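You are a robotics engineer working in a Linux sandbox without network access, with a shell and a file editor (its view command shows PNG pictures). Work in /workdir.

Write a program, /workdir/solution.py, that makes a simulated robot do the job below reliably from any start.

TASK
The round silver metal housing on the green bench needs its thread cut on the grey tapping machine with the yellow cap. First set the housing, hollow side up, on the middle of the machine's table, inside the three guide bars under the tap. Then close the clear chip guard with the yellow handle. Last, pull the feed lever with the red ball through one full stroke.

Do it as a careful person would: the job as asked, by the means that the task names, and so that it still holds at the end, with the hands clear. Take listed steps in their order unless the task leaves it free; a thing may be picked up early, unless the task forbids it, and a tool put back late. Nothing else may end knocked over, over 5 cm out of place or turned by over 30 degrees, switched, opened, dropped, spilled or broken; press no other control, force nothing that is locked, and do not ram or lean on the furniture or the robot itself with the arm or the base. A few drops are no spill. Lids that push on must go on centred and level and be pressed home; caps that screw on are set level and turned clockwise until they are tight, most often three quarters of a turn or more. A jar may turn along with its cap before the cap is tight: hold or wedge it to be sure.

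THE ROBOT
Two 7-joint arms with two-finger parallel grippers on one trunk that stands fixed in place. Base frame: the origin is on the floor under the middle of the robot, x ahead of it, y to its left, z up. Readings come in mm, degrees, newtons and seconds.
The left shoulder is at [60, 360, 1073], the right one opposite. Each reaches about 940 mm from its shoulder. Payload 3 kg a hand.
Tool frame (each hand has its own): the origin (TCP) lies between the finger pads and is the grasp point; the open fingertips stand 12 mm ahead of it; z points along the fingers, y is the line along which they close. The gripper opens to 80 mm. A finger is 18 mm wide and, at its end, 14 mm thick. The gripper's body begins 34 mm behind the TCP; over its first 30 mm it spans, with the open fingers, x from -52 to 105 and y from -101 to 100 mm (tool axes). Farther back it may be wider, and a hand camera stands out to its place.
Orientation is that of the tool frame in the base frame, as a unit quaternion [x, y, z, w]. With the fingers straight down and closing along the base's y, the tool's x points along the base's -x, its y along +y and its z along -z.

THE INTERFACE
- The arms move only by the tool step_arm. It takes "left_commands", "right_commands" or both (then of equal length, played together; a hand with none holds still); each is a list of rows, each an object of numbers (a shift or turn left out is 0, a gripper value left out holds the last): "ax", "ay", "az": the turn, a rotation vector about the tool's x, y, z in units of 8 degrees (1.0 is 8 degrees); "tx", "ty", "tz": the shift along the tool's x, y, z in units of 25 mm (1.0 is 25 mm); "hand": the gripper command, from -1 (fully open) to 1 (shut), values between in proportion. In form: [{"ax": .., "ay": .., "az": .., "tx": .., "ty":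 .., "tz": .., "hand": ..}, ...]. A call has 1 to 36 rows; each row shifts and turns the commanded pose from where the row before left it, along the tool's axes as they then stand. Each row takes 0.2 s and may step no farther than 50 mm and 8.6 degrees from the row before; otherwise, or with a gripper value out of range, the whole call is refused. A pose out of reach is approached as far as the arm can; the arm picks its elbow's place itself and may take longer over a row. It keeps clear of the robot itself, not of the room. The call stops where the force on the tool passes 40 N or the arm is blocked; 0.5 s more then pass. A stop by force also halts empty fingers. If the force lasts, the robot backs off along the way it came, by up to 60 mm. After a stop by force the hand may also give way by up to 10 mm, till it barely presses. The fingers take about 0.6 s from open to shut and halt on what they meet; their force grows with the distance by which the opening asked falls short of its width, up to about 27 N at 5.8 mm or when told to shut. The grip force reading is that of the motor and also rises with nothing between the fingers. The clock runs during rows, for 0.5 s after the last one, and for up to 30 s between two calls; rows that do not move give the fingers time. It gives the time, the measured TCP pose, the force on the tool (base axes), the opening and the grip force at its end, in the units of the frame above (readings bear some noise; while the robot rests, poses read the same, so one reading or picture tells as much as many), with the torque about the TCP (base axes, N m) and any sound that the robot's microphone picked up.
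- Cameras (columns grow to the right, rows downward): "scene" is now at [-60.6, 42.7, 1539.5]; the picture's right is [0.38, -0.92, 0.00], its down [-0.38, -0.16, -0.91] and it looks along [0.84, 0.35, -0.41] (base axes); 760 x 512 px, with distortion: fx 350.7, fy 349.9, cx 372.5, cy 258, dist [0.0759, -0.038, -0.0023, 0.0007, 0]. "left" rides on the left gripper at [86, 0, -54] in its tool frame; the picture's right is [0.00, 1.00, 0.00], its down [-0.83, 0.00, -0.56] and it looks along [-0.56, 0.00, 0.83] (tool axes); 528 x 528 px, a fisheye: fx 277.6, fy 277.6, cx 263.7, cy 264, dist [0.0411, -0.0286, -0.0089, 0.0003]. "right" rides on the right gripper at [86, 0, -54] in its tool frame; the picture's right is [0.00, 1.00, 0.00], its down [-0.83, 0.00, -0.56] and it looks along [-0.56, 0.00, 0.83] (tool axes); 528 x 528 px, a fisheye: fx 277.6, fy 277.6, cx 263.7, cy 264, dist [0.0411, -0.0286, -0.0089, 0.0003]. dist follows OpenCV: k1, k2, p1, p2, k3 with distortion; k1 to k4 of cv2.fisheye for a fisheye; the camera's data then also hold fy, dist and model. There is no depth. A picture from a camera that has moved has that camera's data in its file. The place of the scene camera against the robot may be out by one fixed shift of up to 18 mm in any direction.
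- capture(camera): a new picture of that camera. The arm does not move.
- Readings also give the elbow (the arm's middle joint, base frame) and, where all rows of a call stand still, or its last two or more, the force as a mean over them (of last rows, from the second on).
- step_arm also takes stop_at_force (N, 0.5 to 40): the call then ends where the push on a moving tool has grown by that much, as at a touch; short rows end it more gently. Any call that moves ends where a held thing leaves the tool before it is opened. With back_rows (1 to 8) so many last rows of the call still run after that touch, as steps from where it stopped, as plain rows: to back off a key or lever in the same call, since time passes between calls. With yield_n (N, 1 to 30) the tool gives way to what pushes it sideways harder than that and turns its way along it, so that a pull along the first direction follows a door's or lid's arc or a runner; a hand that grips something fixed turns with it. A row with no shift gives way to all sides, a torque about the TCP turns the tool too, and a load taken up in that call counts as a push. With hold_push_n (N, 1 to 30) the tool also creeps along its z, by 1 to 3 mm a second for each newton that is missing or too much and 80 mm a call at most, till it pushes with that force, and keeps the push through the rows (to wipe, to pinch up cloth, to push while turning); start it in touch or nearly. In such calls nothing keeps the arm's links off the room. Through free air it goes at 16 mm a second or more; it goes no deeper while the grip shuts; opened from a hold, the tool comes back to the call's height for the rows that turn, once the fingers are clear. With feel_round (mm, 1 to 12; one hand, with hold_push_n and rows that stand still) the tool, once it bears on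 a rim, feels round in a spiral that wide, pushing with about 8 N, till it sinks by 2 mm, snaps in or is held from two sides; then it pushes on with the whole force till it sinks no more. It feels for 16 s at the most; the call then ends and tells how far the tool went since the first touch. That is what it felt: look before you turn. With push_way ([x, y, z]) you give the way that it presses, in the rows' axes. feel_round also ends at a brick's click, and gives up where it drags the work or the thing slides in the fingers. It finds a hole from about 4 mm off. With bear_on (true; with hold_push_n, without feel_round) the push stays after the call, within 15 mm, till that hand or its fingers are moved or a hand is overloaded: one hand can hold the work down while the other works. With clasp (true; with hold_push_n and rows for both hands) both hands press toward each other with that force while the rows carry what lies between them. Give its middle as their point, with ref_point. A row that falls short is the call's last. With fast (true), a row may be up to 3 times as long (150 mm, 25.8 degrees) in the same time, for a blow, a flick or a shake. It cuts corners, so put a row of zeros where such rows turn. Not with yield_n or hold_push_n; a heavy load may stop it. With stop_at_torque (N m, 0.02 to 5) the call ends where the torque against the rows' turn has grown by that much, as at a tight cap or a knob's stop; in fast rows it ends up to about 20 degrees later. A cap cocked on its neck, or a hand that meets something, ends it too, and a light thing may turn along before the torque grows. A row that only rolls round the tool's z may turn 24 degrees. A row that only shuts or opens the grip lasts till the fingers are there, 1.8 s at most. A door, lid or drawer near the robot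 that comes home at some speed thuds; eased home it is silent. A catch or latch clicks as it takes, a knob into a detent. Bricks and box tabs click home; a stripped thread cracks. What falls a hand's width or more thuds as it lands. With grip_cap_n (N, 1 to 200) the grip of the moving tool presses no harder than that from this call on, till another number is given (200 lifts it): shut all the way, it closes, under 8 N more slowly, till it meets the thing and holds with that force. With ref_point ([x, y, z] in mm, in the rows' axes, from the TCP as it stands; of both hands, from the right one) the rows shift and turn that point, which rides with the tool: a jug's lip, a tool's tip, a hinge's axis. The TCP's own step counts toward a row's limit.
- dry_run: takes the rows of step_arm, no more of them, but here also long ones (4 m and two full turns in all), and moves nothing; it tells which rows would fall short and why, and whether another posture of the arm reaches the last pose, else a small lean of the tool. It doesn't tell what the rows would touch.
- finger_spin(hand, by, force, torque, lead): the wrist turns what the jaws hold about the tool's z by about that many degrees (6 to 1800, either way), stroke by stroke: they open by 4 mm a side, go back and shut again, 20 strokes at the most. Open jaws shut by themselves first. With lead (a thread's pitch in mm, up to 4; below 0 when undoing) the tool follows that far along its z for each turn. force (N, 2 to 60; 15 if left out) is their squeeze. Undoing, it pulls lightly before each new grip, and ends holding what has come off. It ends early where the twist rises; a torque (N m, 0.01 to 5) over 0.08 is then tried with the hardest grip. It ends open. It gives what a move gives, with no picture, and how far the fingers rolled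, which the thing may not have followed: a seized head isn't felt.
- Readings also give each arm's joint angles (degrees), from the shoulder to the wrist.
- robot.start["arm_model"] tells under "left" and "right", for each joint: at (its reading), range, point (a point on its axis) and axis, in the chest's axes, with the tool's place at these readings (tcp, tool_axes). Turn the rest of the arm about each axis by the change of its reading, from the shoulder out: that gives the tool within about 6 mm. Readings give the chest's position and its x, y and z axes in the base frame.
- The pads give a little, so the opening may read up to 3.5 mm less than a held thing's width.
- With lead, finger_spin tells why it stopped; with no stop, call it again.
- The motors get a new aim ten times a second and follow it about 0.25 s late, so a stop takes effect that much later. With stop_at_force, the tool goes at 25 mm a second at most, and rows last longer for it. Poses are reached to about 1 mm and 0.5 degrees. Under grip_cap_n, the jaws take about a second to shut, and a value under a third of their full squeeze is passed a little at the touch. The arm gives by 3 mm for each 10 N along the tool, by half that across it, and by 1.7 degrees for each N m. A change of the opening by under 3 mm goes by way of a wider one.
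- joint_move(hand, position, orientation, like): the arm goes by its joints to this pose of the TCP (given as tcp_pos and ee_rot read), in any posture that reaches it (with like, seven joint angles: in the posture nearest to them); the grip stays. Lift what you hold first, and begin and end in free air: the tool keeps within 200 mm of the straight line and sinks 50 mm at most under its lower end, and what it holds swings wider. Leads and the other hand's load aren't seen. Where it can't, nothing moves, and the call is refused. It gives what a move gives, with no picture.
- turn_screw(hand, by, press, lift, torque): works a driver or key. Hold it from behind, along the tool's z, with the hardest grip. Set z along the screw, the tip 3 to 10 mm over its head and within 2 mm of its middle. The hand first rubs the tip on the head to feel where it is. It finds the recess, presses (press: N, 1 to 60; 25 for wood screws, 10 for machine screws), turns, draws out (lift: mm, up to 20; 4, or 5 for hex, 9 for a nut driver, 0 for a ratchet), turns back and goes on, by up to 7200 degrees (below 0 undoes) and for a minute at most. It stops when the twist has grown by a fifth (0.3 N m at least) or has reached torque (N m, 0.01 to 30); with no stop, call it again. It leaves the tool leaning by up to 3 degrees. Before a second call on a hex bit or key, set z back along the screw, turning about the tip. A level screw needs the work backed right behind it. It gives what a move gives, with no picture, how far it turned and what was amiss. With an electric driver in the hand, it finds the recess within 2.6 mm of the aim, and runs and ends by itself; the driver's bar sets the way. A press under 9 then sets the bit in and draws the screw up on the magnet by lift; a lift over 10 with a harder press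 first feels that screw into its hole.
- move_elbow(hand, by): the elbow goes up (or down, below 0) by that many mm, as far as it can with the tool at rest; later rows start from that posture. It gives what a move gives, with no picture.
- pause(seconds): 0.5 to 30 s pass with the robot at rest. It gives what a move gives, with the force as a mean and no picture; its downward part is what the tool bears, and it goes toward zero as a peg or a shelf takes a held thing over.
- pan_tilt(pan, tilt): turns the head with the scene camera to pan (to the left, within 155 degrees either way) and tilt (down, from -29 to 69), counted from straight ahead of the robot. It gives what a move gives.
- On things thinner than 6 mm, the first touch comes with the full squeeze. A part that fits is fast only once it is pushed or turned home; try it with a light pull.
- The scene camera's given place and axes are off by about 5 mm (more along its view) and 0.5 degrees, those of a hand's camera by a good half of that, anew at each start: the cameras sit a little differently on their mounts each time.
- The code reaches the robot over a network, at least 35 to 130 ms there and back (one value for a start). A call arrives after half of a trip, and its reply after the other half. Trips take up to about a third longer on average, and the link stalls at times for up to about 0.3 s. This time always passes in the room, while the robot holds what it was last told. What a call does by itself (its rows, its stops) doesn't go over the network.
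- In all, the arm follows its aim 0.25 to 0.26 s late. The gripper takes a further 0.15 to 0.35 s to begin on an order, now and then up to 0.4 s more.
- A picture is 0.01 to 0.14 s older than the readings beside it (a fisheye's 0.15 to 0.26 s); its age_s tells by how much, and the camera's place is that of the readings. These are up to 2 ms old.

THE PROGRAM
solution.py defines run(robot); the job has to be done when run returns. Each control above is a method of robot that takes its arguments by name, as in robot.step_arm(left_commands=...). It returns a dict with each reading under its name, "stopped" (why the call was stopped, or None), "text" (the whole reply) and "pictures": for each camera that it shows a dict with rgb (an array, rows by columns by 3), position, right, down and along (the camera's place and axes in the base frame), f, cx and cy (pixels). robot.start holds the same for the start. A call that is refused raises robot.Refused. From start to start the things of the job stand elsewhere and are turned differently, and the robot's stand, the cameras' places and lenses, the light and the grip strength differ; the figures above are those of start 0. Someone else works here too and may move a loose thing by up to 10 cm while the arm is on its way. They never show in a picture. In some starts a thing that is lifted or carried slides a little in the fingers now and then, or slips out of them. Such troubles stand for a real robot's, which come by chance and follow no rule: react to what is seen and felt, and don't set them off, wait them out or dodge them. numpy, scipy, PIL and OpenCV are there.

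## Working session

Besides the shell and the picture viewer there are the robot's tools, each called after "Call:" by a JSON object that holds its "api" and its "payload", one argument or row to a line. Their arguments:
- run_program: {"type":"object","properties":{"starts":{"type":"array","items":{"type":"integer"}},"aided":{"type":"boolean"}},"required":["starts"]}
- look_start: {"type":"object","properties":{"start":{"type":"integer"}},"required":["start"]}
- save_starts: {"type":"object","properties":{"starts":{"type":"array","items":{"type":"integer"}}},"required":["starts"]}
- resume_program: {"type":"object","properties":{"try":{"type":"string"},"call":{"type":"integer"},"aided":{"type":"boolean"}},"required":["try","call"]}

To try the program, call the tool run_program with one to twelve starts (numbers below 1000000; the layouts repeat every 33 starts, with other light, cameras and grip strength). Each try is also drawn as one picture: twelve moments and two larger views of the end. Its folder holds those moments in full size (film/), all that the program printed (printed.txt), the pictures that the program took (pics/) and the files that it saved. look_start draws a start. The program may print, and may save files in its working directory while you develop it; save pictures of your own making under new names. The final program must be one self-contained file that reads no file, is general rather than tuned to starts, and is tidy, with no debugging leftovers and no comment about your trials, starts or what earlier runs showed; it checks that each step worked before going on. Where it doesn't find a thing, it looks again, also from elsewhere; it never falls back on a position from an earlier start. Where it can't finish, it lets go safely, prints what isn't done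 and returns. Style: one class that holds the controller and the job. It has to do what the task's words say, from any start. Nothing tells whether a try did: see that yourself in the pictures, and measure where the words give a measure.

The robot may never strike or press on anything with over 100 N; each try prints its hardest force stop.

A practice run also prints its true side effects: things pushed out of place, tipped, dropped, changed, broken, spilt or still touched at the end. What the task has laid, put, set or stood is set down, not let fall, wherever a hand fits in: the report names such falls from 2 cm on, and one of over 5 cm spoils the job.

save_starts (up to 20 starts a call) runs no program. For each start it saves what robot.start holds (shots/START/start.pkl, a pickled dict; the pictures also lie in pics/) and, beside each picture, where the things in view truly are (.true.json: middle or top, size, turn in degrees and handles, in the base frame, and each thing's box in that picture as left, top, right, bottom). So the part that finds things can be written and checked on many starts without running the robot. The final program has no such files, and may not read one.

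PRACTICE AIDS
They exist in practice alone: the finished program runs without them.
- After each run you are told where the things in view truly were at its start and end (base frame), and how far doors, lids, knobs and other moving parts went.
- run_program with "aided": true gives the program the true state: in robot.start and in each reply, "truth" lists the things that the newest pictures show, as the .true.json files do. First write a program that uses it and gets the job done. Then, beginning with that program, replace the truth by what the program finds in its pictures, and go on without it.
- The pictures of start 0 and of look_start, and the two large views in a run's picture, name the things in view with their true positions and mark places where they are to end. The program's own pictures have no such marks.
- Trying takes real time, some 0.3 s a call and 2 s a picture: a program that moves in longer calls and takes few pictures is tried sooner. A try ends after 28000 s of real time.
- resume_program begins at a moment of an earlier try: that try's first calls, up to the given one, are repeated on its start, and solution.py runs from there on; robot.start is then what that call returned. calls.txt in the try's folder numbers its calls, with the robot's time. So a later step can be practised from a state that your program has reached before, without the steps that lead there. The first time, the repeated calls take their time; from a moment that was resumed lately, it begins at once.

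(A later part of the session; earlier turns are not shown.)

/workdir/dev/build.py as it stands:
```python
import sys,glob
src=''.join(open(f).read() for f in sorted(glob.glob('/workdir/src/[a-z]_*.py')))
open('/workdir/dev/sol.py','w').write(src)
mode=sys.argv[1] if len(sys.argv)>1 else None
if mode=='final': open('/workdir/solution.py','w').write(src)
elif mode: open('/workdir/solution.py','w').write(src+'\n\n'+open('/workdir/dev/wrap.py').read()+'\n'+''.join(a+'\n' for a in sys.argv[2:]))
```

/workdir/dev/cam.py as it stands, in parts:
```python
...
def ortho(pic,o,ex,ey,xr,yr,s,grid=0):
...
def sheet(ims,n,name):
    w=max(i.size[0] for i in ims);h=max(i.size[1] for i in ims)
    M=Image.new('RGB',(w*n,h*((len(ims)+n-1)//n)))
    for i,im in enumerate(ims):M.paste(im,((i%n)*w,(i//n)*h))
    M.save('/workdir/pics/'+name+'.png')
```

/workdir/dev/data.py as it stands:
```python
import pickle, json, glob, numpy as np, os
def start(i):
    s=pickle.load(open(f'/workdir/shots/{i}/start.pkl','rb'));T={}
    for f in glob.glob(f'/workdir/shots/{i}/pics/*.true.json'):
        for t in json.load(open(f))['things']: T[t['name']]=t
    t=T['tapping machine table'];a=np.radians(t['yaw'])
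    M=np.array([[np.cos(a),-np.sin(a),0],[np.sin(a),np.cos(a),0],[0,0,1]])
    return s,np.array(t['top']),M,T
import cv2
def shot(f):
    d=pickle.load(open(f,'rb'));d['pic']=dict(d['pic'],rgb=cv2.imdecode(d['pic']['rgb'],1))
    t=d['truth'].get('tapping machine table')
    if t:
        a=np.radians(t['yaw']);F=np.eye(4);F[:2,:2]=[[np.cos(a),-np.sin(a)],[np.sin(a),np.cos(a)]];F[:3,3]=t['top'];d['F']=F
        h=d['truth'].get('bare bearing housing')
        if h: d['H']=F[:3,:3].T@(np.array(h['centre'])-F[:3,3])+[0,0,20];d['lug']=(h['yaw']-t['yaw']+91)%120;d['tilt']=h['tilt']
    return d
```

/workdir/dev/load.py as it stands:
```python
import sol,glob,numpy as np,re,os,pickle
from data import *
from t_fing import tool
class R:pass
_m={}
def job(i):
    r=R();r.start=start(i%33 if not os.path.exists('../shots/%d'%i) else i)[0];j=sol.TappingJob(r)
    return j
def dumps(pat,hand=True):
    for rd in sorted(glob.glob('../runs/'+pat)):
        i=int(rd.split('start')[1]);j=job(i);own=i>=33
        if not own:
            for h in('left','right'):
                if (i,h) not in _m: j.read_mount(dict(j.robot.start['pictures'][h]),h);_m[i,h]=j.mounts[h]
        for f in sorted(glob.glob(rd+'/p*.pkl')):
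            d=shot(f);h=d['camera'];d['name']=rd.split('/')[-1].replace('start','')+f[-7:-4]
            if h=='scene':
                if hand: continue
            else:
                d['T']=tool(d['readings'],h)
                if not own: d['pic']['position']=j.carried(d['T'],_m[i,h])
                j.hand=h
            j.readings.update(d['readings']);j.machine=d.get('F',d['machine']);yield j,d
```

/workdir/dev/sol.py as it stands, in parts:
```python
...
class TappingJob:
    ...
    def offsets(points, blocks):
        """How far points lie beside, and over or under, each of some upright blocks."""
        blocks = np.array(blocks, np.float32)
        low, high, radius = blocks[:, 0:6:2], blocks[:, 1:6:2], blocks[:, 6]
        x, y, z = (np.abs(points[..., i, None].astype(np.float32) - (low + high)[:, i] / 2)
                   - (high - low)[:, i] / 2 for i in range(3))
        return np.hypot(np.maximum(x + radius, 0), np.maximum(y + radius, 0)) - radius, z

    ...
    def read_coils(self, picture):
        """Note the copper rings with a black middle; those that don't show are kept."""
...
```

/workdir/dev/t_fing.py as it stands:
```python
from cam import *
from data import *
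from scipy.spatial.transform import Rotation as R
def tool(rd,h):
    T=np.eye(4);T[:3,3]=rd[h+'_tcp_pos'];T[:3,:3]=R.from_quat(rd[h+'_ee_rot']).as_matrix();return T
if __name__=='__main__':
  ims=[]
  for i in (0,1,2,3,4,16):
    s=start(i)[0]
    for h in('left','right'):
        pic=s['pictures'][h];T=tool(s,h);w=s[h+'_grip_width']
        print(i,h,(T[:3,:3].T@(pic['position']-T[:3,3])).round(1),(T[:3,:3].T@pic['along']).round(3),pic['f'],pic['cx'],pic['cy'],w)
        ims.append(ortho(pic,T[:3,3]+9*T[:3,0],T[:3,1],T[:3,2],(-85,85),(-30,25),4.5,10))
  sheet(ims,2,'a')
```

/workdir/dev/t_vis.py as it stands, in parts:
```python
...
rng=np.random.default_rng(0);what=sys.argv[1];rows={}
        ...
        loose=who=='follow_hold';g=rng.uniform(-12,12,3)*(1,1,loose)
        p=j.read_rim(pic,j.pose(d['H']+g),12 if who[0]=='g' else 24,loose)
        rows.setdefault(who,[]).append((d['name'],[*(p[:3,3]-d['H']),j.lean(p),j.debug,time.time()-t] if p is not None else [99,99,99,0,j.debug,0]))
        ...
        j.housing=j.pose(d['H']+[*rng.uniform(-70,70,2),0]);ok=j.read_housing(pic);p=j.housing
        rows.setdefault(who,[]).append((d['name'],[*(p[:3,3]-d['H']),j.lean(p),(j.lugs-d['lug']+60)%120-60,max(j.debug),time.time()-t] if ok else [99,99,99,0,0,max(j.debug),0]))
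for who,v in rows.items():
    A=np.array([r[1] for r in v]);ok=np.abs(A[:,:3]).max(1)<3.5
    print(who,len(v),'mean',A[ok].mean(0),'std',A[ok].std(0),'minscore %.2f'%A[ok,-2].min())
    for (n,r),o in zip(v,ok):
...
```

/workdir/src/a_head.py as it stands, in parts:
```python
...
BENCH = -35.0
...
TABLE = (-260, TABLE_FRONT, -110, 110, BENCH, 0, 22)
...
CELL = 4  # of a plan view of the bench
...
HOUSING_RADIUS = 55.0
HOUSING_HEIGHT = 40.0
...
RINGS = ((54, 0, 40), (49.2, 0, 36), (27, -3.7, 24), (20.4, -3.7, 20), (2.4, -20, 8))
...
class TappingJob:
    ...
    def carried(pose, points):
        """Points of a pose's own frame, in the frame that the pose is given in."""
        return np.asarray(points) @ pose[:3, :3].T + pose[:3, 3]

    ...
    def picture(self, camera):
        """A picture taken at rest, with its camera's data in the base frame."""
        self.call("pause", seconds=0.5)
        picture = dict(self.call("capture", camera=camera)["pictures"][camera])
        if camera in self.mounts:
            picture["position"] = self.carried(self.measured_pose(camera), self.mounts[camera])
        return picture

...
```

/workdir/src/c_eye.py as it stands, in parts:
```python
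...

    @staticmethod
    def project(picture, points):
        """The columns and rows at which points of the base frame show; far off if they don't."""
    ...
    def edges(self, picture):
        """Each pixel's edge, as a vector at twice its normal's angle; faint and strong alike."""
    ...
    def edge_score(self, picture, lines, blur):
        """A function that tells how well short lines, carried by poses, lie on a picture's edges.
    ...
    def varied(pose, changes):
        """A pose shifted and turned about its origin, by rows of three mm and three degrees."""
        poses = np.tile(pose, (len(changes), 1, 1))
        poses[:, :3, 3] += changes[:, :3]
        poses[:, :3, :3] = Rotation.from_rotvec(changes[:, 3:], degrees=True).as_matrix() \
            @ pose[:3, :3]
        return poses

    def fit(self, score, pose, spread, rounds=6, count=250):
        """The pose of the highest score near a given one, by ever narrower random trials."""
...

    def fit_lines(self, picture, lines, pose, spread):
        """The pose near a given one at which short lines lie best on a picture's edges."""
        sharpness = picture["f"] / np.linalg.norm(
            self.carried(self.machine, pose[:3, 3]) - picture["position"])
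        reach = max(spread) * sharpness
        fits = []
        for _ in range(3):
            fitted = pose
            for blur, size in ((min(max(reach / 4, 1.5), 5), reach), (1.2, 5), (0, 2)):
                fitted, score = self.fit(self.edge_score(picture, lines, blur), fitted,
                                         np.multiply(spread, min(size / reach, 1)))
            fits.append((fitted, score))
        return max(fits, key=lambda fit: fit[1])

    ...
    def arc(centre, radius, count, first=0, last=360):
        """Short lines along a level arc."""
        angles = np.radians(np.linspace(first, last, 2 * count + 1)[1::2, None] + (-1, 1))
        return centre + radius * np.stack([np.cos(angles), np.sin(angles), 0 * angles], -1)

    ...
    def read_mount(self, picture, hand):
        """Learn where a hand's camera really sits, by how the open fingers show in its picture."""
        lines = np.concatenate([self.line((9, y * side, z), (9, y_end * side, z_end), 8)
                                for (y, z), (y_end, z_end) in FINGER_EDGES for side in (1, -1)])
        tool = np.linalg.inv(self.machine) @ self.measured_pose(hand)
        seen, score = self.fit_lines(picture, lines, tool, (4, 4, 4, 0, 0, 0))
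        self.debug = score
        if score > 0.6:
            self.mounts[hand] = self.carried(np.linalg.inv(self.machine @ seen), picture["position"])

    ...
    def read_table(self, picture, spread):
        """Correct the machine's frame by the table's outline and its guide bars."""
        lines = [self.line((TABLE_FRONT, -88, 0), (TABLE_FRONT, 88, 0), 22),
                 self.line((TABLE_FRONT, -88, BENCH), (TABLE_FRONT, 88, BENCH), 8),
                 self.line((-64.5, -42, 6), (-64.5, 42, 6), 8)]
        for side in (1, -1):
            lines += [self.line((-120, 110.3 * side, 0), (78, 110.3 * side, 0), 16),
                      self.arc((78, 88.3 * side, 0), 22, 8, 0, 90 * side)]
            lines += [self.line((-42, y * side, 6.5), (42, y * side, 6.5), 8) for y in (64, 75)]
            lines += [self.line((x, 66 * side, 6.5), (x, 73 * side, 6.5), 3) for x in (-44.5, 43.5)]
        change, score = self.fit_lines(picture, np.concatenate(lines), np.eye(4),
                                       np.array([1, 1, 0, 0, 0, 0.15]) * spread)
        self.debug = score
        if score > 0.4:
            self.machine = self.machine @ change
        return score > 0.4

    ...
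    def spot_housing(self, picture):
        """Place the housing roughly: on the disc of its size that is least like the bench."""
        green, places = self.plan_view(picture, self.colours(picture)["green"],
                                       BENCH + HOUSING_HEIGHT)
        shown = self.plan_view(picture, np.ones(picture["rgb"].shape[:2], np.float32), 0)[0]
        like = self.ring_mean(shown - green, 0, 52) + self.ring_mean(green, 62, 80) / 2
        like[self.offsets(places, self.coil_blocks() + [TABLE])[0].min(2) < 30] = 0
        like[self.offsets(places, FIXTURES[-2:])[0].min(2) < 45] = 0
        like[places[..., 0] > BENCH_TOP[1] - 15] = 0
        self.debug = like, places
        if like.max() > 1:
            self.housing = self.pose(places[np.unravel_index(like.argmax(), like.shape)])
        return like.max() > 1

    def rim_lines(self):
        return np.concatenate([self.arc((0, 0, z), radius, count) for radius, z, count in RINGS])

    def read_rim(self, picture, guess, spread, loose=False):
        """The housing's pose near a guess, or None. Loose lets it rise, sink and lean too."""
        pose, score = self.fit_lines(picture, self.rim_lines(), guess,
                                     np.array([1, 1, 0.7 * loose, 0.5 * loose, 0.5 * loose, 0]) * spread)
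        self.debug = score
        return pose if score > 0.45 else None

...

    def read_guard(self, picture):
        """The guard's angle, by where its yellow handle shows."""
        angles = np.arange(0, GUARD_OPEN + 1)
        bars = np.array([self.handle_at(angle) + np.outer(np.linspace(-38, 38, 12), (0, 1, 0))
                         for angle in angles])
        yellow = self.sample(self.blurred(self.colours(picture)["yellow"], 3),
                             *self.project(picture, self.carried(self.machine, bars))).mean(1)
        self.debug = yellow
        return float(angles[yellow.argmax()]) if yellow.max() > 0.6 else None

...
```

```bash
cd /workdir && sed -n '8,52p' runs/012_start7/log.txt | cut -c1-165; sed -n '8,22p' runs/012_start4/log.txt | cut -c1-165; sed -n '8,20p' runs/012_start0/log.txt | cut -c1-165
```

```text
  9 BEGIN a view of the housing right r30/0 hd 4>4 tilt 34 q [ -93.   72.   95.  151. -109.   58. -114.] dq 1 t 30.8
 11   p03 housing [0.99, 0.38, 0.99] [336.4  99.    5. ] lean 0.0 err [-0.6 -3.   0. ] tilt 0 lugs 48.0 50 coils [[288.0, -96.0], [156.0, -96.0]]
 13 BEGIN the housing right r9/19 lX hd 6>-12 tilt 41 q [ -97.   76.   78.  148. -131.   47. -116.] dq 0 t 52.8
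 15   p04 rim 0.6 [296.4 132.5   5. ] lean 0.0 err [ 1.4 -7.5  0. ] tilt 0 tcp [371.4 154.5  42.1] w 24.5
 18   p05 housing [0.99, 0.99, 0.99] [294.  137.3   5. ] lean 0.0 err [-1.  -2.7  0. ] tilt 0 lugs 47.0 49 coils [[288.0, -96.0], [156.0, -96.0]]
 20 BEGIN the housing right r9/18 lX hd 2>-12 tilt 41 q [ -95.   77.   78.  141. -129.   47. -116.] dq 0 t 68.2
 22   p06 rim 0.76 [294.2 135.6   5. ] lean 0.0 err [-0.8 -4.4  0. ] tilt 0 tcp [332.9 189.1  43.9] w 24.5
 26   p07 rim 0.7 [294.9 134.6   5. ] lean 0.0 err [-0.1 -5.4  0. ] tilt 0 tcp [312.9 190.5  21.6] w 24.5
 29   shut 3.6 at [294.3 188.1   0.4] trueH [288. 140.   5.] lug 41 tilt 0
 32   p08 rim 0.64 [286.6 142.9  14.6] lean 18.7 err [-2.4  2.9 -5.4] tilt 0 tcp [295.  187.4  15.1] w 3.6
 33   STOP stopped in row 9 (right hand): the force on the tool changed (array([234.8, 140.7,  14.9]), array([-0.3,  1. , -0.2]))
 35   STOP stopped in row 2 (right hand): the force on the tool changed (array([234.9, 140.6,  14.9]), array([-0.8,  0.1, -0.8]))
 36   release at [234.9 140.6  14.9] trueH [219.  96.   5.] lug 25 tilt 0
 40   p09 housing [0.83, 0.83, 0.23] [218.3  91.9   5. ] lean 0.0 err [-0.7 -4.1  0. ] tilt 0 lugs 23.0 25 coils [[288.0, -96.0], [156.0, -96.0]]
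 42 BEGIN the housing right r9/16 lX hd -8>-12 tilt 41 q [ -77.   76.   79.  131. -128.   58. -102.] dq 1 t 107.6
 44   p10 rim 0.78 [218.2  90.9   5. ] lean 0.0 err [-0.8 -5.1  0. ] tilt 0 tcp [264.  139.1  45. ] w 24.5
 48   p11 rim 0.69 [218.5  91.4   5. ] lean 0.0 err [-0.5 -4.6  0. ] tilt 0 tcp [246.  142.   22.3] w 24.5
 51   shut 3.7 at [224.9 144.5   0.1] trueH [222.  97.   5.] lug 30 tilt 0
 54   p12 rim 0.64 [219.7  98.9  -1.7] lean 22.2 err [-2.3  0.9 -8.7] tilt 1 tcp [224.5 145.1  14.4] w 3.6
 55   STOP stopped in row 7 (right hand): the force on the tool changed (array([224.6, 144.6,  11.2]), array([-0.2, -0.2,  0.6]))
 56   release at [225.5 144.8  11.2] trueH [222.  97.   5.] lug 30 tilt 0
 60   p13 housing [0.81, 0.81, 0.23, 0.14] [221.5  92.3   5. ] lean 0.0 err [-0.5 -4.7  0. ] tilt 0 lugs 29.0 30 coils [[288.0, -96.0], [156.0, -96.0]]
 62 BEGIN the housing right r9/16 lX hd -8>-12 tilt 41 q [ -77.   75.   79.  131. -128.   57. -101.] dq 1 t 146.3
 64   p14 rim 0.83 [221.5  92.5   5. ] lean 0.0 err [-0.5 -4.5  0. ] tilt 0 tcp [267.2 139.3  43.4] w 24.4
 68   p15 rim 0.7 [221.7  92.6   5. ] lean 0.0 err [-0.3 -4.4  0. ] tilt 0 tcp [248.1 142.5  20.9] w 24.4
 71   shut 3.9 at [228.7 145.1   0.3] trueH [223.  98.   5.] lug 30 tilt 0
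 74   p16 rim 0.64 [219.   99.4  10.7] lean 21.4 err [-2.   1.4 -8.3] tilt 0 tcp [226.8 144.9  14.6] w 3.9
 77   p17 rim 0.66 [182.7  80.7  42.9] lean 21.5 err [-0.3  1.7 -9.1] tilt 0 tcp [198.  124.3  47.5] w 3.9
 80   p18 rim 0.52 [71.7 -2.  43.4] lean 16.8 err [-5.3 -1.  -9.6] tilt 0 tcp [92.4 43.9 48.1] w 3.9
 82   STOP stopped in row 9 (right hand): the force on the tool changed (array([91. , 42.1, 35.3]), array([-0.2,  0.2, -2.9]))
 83   release at [90.8 42.2 35.4] trueH [76. -3. 40.] lug 19 tilt 0
 87   p19 housing [0.7, 0.23, 0.26, 0.17] [75.4 -7.  40. ] lean 0.0 err [-0.6 -4.   0. ] tilt 0 lugs 17.0 19 coils [[288.0, -96.0], [156.0, -96.0]]
 89 BEGIN the housing on the table right r9/3 hd 10>10 tilt 56 q [ -56.   79.   76.  112. -142.   42. -103.] dq 1 t 193.4
 92   p20 table True 0.79 err [-4.6 -2. ] -0.2
 92   p20 rim 0.72 [75.7 -5.3 40. ] lean 0.0 err [-0.3 -2.3  0. ] tilt 0 tcp [153.6  11.1  26.5] w 43.7
 95   p21 table True 0.77 err [-3.6 -1.5] -0.1
 95   p21 rim 0.73 [46.8 -0.6 40. ] lean 0.0 err [-0.2 -2.6  0. ] tilt 0 tcp [106.8  12.7  27.6] w 43.7
 98   p22 table True 0.7 err [-2.8 -0.5] -0.1
 98   p22 rim 0.66 [19.3 -3.  40. ] lean 0.0 err [ 0.3 -2.   0. ] tilt 0 tcp [79.  10.4 27.8] w 43.5
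101   p23 table True 0.59 err [-2.1 -2.2] -1.4
101   p23 rim 0.72 [ 8.5 -3.  40. ] lean 0.0 err [ 0.5 -2.   0. ] tilt 0 tcp [68.2 11.5 28.4] w 43.6
104   p24 table True 0.5 err [-2.  -1.9] -1.5
104   p24 rim 0.72 [ 1.6 -1.6 40. ] lean 0.0 err [ 0.6 -2.6  0. ] tilt 0 tcp [61.3 12.7 28.3] w 43.7
107   p25 housing [0.81, 0.81, 0.32, 1.09] [-167.8 -145.7   49.5] lean 24.1 err [-168.8 -146.7    9.5] tilt 0 lugs 7.0 15 coils [[288.0, -96.0], [156.0, -96.0]]
109   shut 0.0 at [117.8  -1.8 305.2] trueH [ 1.  1. 40.] lug 15 tilt 0
  9 BEGIN a view of the housing right r30/0 hd 4>4 tilt 34 q [ -86.   67.   92.  143. -106.   54. -114.] dq 1 t 30.3
 11   p03 housing [1.01, 0.31, 1.01] [268.5 240.    5. ] lean 0.0 err [ 4.5 -2.   0. ] tilt 0 lugs 78.0 79 coils [[76.0, -264.0], [200.0, -264.0]]
 13 BEGIN the housing right r12/14 hd 7>66 tilt 41 q [ -78.   70.   80.  145. -130.   52.  -99.] dq 0 t 43.3
 15   p04 rim 0.88 [268.1 242.1   5. ] lean 0.0 err [4.1 0.1 0. ] tilt 0 tcp [307.9 197.6  45.8] w 24.4
 19   p05 rim 0.83 [268.4 242.1   5. ] lean 0.0 err [4.4 0.1 0. ] tilt 0 tcp [287.8 194.2  22.9] w 24.4
 22   shut 9.0 at [269.2 192.3   0.2] trueH [261. 241.   5.] lug 83 tilt 0
 25   p06 rim 0.65 [262.2 233.9  10.8] lean 21.3 err [  2.2  -5.1 -10.2] tilt 0 tcp [268.  191.2  16.1] w 9.0
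 28   p07 rim 0.59 [189.2  73.7  42.3] lean 21.7 err [  5.2  -3.3 -10.7] tilt 0 tcp [227.8  55.   48.1] w 9.0
 31   p08 rim 0.56 [ 62.3 -11.2  43.8] lean 28.3 err [  1.3  -9.2 -10.2] tilt 0 tcp [104.6 -23.7  49.7] w 9.0
 33   STOP stopped in row 12 (right hand): the force on the tool change (array([104.6, -25.6,  35.3]), array([ 0.4,  1.2, -2.2]))
 34   release at [104.7 -25.9  35.4] trueH [61. -4. 40.] lug 17 tilt 1
 38   p09 housing [0.72, 0.31, 0.72] [62.3 -3.6 40. ] lean 0.0 err [2.3 0.4 0. ] tilt 0 lugs 16.0 17 coils [[76.0, -264.0], [200.0, -264.0]]
 40 BEGIN the housing on the table right r17/0 hd -0>-0 tilt 56 q [ -29.   64.   69.  108. -134.   59.  -77.] dq 2 t 96.9
 43   p10 table True 0.85 err [ 0.1 -1.3] 0.0
 43   p10 rim 0.83 [64.3 -5.4 40. ] lean 0.0 err [ 4.3 -1.4  0. ] tilt 0 tcp [136.9  -4.3  27.3] w 44.1
  9 BEGIN a view of the housing left l30/0 hd -34>-34 tilt 34 q [ -27.   72.   82.   96. -107.   75.  -95.] dq 0 t 32.6
 11   p03 housing [0.74, 0.37, 0.74] [336.3 199.8   5. ] lean 0.0 err [-1.7  1.8  0. ] tilt 0 lugs 101.0 102 coils [[348.0, -252.0], [212.0, -264.0]]
 13 swing left [ 3.5  1.8  0.1 -0.3 -1.4  1.5  2.8] 61.9
 14 swing left [ 0.2 -0.7 -0.9  0.1  0.7 -0.7 -0.1] 74.6
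 16 BEGIN the housing left l5/16 rX hd 2>6 tilt 41 q [ -6.  54.  51.  91. -87.  77. -57.] dq 1 t 79.9
 16 BEGIN the housing left l5/16 rX hd 2>6 tilt 41 q [ -6.  54.  51.  91. -87.  77. -57.] dq 1 t 79.9
 18   p04 rim 0.7 [337.9 204.3   5. ] lean 0.0 err [-0.1  6.3  0. ] tilt 0 tcp [380.6 149.9  44.9] w 23.4
 22   p05 rim 0.67 [335.2 203.3   5. ] lean 0.0 err [-2.8  5.3  0. ] tilt 0 tcp [361.6 149.5  22.7] w 23.4
 25   shut 7.8 at [342.2 149.    0.2] trueH [340.8 198.    5. ] lug 98 tilt 0
 28   p06 rim 0.59 [339.4 195.9  14. ] lean 19.0 err [-2.8 -2.1 -5. ] tilt 1 tcp [343.3 149.6  14.9] w 7.8
 31   p07 rim 0.63 [182.8  77.7  46.7] lean 19.1 err [-3.2 -2.2 -5.3] tilt 1 tcp [186.   31.3  48.1] w 7.8
 34   p08 rim 0.64 [79.3  3.3 49.8] lean 7.8 err [ 0.1  4.7 -0.2] tilt 3 tcp [ 78.6 -49.1  48. ] w 7.3
 36   STOP stopped in row 11 (left hand): the force on the tool changed (array([ 79.5, -48.9,  36.3]), array([-0.2, -0.2, -1.9]))
```

```bash
cd /workdir && python3 - <<'E'
p='src/c_eye.py';s=open(p).read()
a=s.index("    def fit_lines(");b=s.index("    @staticmethod\n    def arc(")
s=s[:a]+'''    def sharpness(self, picture, pose):
        """How many pixels a mm takes up at a pose."""
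        return picture["f"] / np.linalg.norm(
            self.carried(self.machine, pose[:3, 3]) - picture["position"])

    def fit_lines(self, picture, lines, guesses, spread):
        """The pose near one of some guesses at which short lines lie best on a picture's edges."""
        reach = max(spread) * self.sharpness(picture, guesses[0])
        stages = [(self.edge_score(picture, lines, blur), np.multiply(spread, min(size / reach, 1)))
                  for blur, size in ((np.clip(reach / 4, 1.5, 5), reach), (1.2, 5), (0, 2))]
        fits = []
        for pose in guesses:
            for score, narrowed in stages:
                pose, best = self.fit(score, pose, narrowed)
            fits.append((pose, best))
        return max(fits, key=lambda fit: fit[1])

'''+s[b:]
s=s.replace("self.fit_lines(picture, lines, tool, (4, 4, 4, 0, 0, 0))","self.fit_lines(picture, lines, [tool] * 3, (4, 4, 4, 0, 0, 0))")
s=s.replace("np.concatenate(lines), np.eye(4),","np.concatenate(lines), [np.eye(4)] * 3,")
a=s.index("    def rim_lines(");b=s.index("    def read_guard(")
s=s[:a]+'''    def read_rim(self, picture, poses, loose=False):
        """The housing's pose, refined from the likeliest of some trial poses; or None.

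        Loose lets it rise, sink and lean as well.
        """
        lines = np.concatenate([self.arc((0, 0, z), radius, count) for radius, z, count in RINGS])
        blur = np.clip(1.2 * self.sharpness(picture, poses[len(poses) // 2]), 1.5, 3.5)
        like = self.edge_score(picture, lines, blur)(poses)
        guesses = []
        for _ in range(3):
            guesses.append(poses[like.argmax()])
            like[np.linalg.norm((poses - guesses[-1])[:, :3, 3], axis=1) < 7] = -1
        pose, score = self.fit_lines(picture, lines, guesses, (3, 3) + (3 * loose,) * 3 + (0,))
        self.debug = score
        return pose if score > 0.65 else None

    def around(self, pose, reach, heights=(0,)):
        """Trial poses on a level grid round a pose, at some heights over it."""
        steps = np.arange(-reach, reach + 1, CELL)
        return self.varied(pose, np.array(list(
            itertools.product(steps, steps, heights, [0], [0], [0])), float))

    def resting_poses(self, place, reach):
        """Trial poses round a place: standing on the bench or the table, and leaning on its edge."""
        poses = self.around(self.pose((*place[:2], 0)), reach)
        middles = poses[:, :3, 3].copy()
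        gap, *near = (self.offsets(middles + step, [TABLE])[0][:, 0]
                      for step in ((0, 0, 0), (1, 0, 0), (0, 1, 0)))
        poses[:, 2, 3] = HOUSING_HEIGHT + np.where(gap < 0, 0, BENCH)
        edge = (gap > 0) & (gap < HOUSING_RADIUS)
        outward = np.column_stack([near[0] - gap, near[1] - gap, 0 * gap])[edge]
        lean = np.arctan2(-BENCH, gap[edge, None] + 0.85 * HOUSING_RADIUS)
        feet = middles[edge] + (BENCH + HOUSING_RADIUS * np.sin(lean)) * (0, 0, 1)
        leaning = self.varied(np.eye(4), np.hstack([
            feet, np.degrees(lean) * np.cross((0, 0, 1), outward)]))
        return poses[~edge | (gap > HOUSING_RADIUS - 6)], leaning @ self.pose((0, 0, HOUSING_HEIGHT))

    def read_housing(self, picture):
        """Seek the housing, hollow side up, round its last place; set its pose and lugs' angle."""
        standing, leaning = self.resting_poses(self.housing[:3, 3], 132)
        pose = self.read_rim(picture, standing)
        if pose is None and len(leaning):
            pose = self.read_rim(picture, leaning, loose=True)
        if pose is None:
            return False
        lugs = np.concatenate([self.carried(self.pose(axis="z", angle=angle), np.concatenate([
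            self.arc((54, 0, 0), 6, 12), self.arc((54, 0, 0), 2.5, 6)])) for angle in (0, 120, 240)])
        turns = np.array([pose @ self.pose(axis="z", angle=angle) for angle in range(120)])
        self.housing = pose
        self.lugs = float(self.edge_score(picture, lugs, 0.8)(turns).argmax())
        return True

'''+s[b:]
s=s.replace("if like.max() > 1:","if like.max() > 1.18:").replace("return like.max() > 1\n","return like.max() > 1.18\n")
open(p,'w').write(s)
p='dev/t_vis.py';s=open(p).read()
s=s.replace("p=j.read_rim(pic,j.pose(d['H']+g),12 if who[0]=='g' else 24,loose)","g[2]=loose*rng.uniform(0,15);p=j.read_rim(pic,j.around(j.pose(d['H']+g),16,range(4,-25,-4) if loose else (0,)),loose)").replace("max(j.debug)","j.debug").replace("A[ok,-2].min()","A[ok,-2].min(initial=9)")
open(p,'w').write(s)
E
python3 dev/build.py; cd dev; (python3 t_vis.py H '0[01][29]_*' > f1.txt) & python3 t_vis.py R '0[01][29]_*' > f2.txt; wait; cat f1.txt f2.txt
```

```text
look 7 mean [-0.5 -0.3  0.   0.  -1.1  1.3  1.4] std [0.7 0.6 0.  0.  0.3 0.1 0.3] minscore 1.20
find_housing 15 mean [-0.  -0.1  0.   0.  -1.1  1.1  1.2] std [0.5 0.4 0.  0.  0.6 0.1 0.3] minscore 0.93
grasp_housing 17 mean [-0.  -0.1  0.   0.   1.2  1.1] std [0.4 0.4 0.  0.  0.1 0.2] minscore 1.12
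follow_hold 20 mean [ 0.1  0.1 -0.3  0.8  1.1  1. ] std [0.3 0.6 0.5 0.5 0.1 0.2] minscore 0.89
centre_housing 33 mean [0.1 0.2 0.  0.  1.2 1. ] std [0.4 0.4 0.  0.  0.1 0.2] minscore 0.94
```

```bash
cd /workdir/dev && cat > t_coil.py <<'E'
from load import *
import json
np.set_printoptions(precision=0,suppress=True,linewidth=200)
def coils(i):
    s,o,M,T=start(i);C=[]
    for f in glob.glob(f'/workdir/shots/{i}/pics/*.true.json'):
        for t in json.load(open(f))['things']:
            if 'stator' in t['name']:
                c=(M.T@(np.array(t['centre'])-o))[:2]
                if all(np.linalg.norm(c-k)>20 for k in C): C.append(c)
    return np.array(C)
if __name__=='__main__':
  for i in range(20):
    s,o,M,T=start(i);print(i,'L',(M.T@([60,360,1073]-o))[:2],'R',(M.T@([60,-360,1073]-o))[:2],'H',(M.T@(T['bare bearing housing']['centre']-o))[:2],'coils',coils(i).round().tolist())
  for j,d in dumps('0[01][29]_*',False):
    if d['who'] not in('look','survey') or 'F' not in d: continue
    j.coils=[];j.read_coils(d['pic']);C=coils(int(d['name'].split('_')[1].split('p')[0]))
    if j.coils: print(d['name'],d['camera'],[(c-C[np.linalg.norm(C-c,axis=1).argmin()]) for c in j.coils])
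E
python3 t_coil.py; grep -A6 "BEGIN the guard" ../runs/012_start3/log.txt | cut -c1-170; sed -n '63,70p' ../runs/012_start3/calls.txt
```

```text
0 L [ 628. -512.] R [1137.   -3.] H [338. 198.] coils []
1 L [ 815. -210.] R [815. 510.] H [258. 171.] coils []
2 L [1088. -297.] R [578. 212.] H [270.  62.] coils []
3 L [ 865. -310.] R [865. 410.] H [204. 108.] coils []
4 L [ 815. -410.] R [815. 310.] H [264. 242.] coils []
5 L [ 815. -310.] R [815. 410.] H [331.  85.] coils []
6 L [1137.  103.] R [628. 612.] H [181. 253.] coils []
7 L [ 865. -560.] R [865. 160.] H [337. 102.] coils []
8 L [ 865. -660.] R [865.  60.] H [313. 222.] coils []
9 L [ 815. -410.] R [815. 310.] H [201. 237.] coils []
10 L [ 815. -110.] R [815. 610.] H [ 202. -154.] coils []
11 L [865.  40.] R [865. 760.] H [318. 303.] coils []
12 L [ 815. -110.] R [815. 610.] H [216. 264.] coils []
13 L [ 815. -310.] R [815. 410.] H [191. 212.] coils []
14 L [ 815. -310.] R [815. 410.] H [310.   6.] coils []
15 L [ 815. -510.] R [815. 210.] H [203. 244.] coils []
16 L [ 865. -460.] R [865. 260.] H [238. 209.] coils []
17 L [ 815. -260.] R [815. 460.] H [194.  -1.] coils []
18 L [ 815. -210.] R [815. 510.] H [338. 326.] coils []
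19 L [ 865. -260.] R [865. 460.] H [257. -23.] coils []
 63 BEGIN the guard left l8/0 hd -0>-0 tilt 50 q [ -24.   53.   75.   83.  -98.   56. -111.] dq 1 t 136.1
 66   STOP stopped in row 20 (left hand): the force on the tool changed (array([108.2,   0.5, 156.8]), array([0.3, 1.2, 0.2]))
 66    heard: thud
 70   p17 guard 3.0 -0.0 max 0.84
 72 swing left [ 3.4  1.9  0.1 -0.3 -1.3  1.5  2.7] 176.2
 73 swing right [-1.3 -3.8 -1.3  0.   2.7 -3.2 -0. ] 178.4
 75 BEGIN the lever right lX r10/9 hd -0>-0 tilt 95 q [ -18.   59.   84.   71. -152.   53.  -91.] dq 8 t 183.9
63 136.1 s step_arm
64 144.1 s step_arm
65 147.8 s step_arm
66 152.4 s step_arm
67 153.5 s pause
68 155.5 s step_arm
69 156.5 s pause
70 156.6 s captureTraceback (most recent call last):
  File "/workdir/dev/t_coil.py", line 18, in <module>
    if j.coils: print(d['name'],d['camera'],[(c-C[np.linalg.norm(C-c,axis=1).argmin()]) for c in j.coils])
                                                                 ~^~
ValueError: operands could not be broadcast together with shapes (0,) (2,) 
```

```bash
cd /workdir/dev && cat > t_coil.py <<'E'
from load import *
import json
np.set_printoptions(precision=0,suppress=True,linewidth=200)
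CO=pickle.load(open('coils.pkl','rb'))
print([np.array(CO[i]).astype(int).tolist() for i in range(20)])
for j,d in dumps('0[01][29]_*',False):
    if d['who'] not in('look','survey') or 'F' not in d: continue
    j.coils=[];j.read_coils(d['pic']);C=np.array(CO[int(d['name'].split('_')[1].split('p')[0])])
    t=d['truth'].get('varnished stator')
    if j.coils: print(d['name'],d['camera'],np.array(j.coils).tolist(),t and j.carried(np.linalg.inv(j.machine),t['centre']))
E
python3 t_coil.py
```

```text
[[[348, -260], [220, -260]], [[188, -260], [56, -260]], [[184, -260], [56, -260]], [[256, -256], [128, -260]], [[208, -264], [76, -268]], [[208, -264], [76, -264]], [[300, -172], [168, -172]], [[296, -92], [172, -92]], [[300, -140], [168, -140]], [[300, -112], [168, -112]], [[300, -308], [168, -308]], [[296, -188], [168, -188]], [[252, -264], [120, -264]], [[180, -260], [48, -264]], [[296, -292], [168, -292]], [[332, -264], [200, -264]], [[300, -324], [168, -324]], [[296, -176], [168, -176]], [[304, -184], [168, -184]], [[264, -260], [136, -260]]]
009_1p01 scene [[180.0, -252.0], [48.0, -252.0]] None
009_1p02 left [[176.0, -264.0], [44.0, -264.0]] [  49. -260.   -3.]
012_0p01 scene [[348.0, -252.0], [216.0, -252.0]] None
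012_0p02 left [[208.0, -260.0]] [ 341. -260.   -3.]
012_16p01 scene [[256.0, -320.0], [124.0, -324.0]] None
012_16p02 right [[156.0, -312.0]] [ 160. -316.   -3.]
012_2p01 scene [[168.0, -256.0], [40.0, -256.0]] None
012_2p02 right [[48.0, -260.0], [172.0, -256.0]] [  47. -260.   -3.]
012_2p03 right [[200.0, -184.0]] [  47. -260.   -3.]
012_3p01 scene [[240.0, -268.0], [108.0, -268.0]] None
012_3p02 left [[120.0, -260.0], [244.0, -256.0]] [ 118. -260.   -3.]
012_3p18 right [[120.0, -256.0]] [ 248. -260.   -3.]
012_4p01 scene [[192.0, -272.0], [60.0, -276.0]] None
012_4p02 right [[72.0, -260.0], [196.0, -260.0]] [  70. -260.   -3.]
012_4p17 right [[76.0, -260.0]] [ 200. -260.   -3.]
012_7p01 scene [[292.0, -104.0], [164.0, -104.0]] None
012_7p02 right [[160.0, -92.0]] [290. -94.  -3.]
012_7p03 right [[288.0, -92.0], [160.0, -92.0]] [160. -94.  -3.]
```

```bash
cd /workdir/dev && python3 - <<'E'
from load import *
from cam import *
for j,d in dumps('012_start2'):
    if d['name'].endswith('p03'):
        F=d['F'];sheet([Image.fromarray(d['pic']['rgb']),ortho(d['pic'],F[:3,3]+[0,0,23],F[:3,1],-F[:3,0],(-400,100),(-400,100),1.05,50)],2,'a')
E
```

```text
(no output)
```

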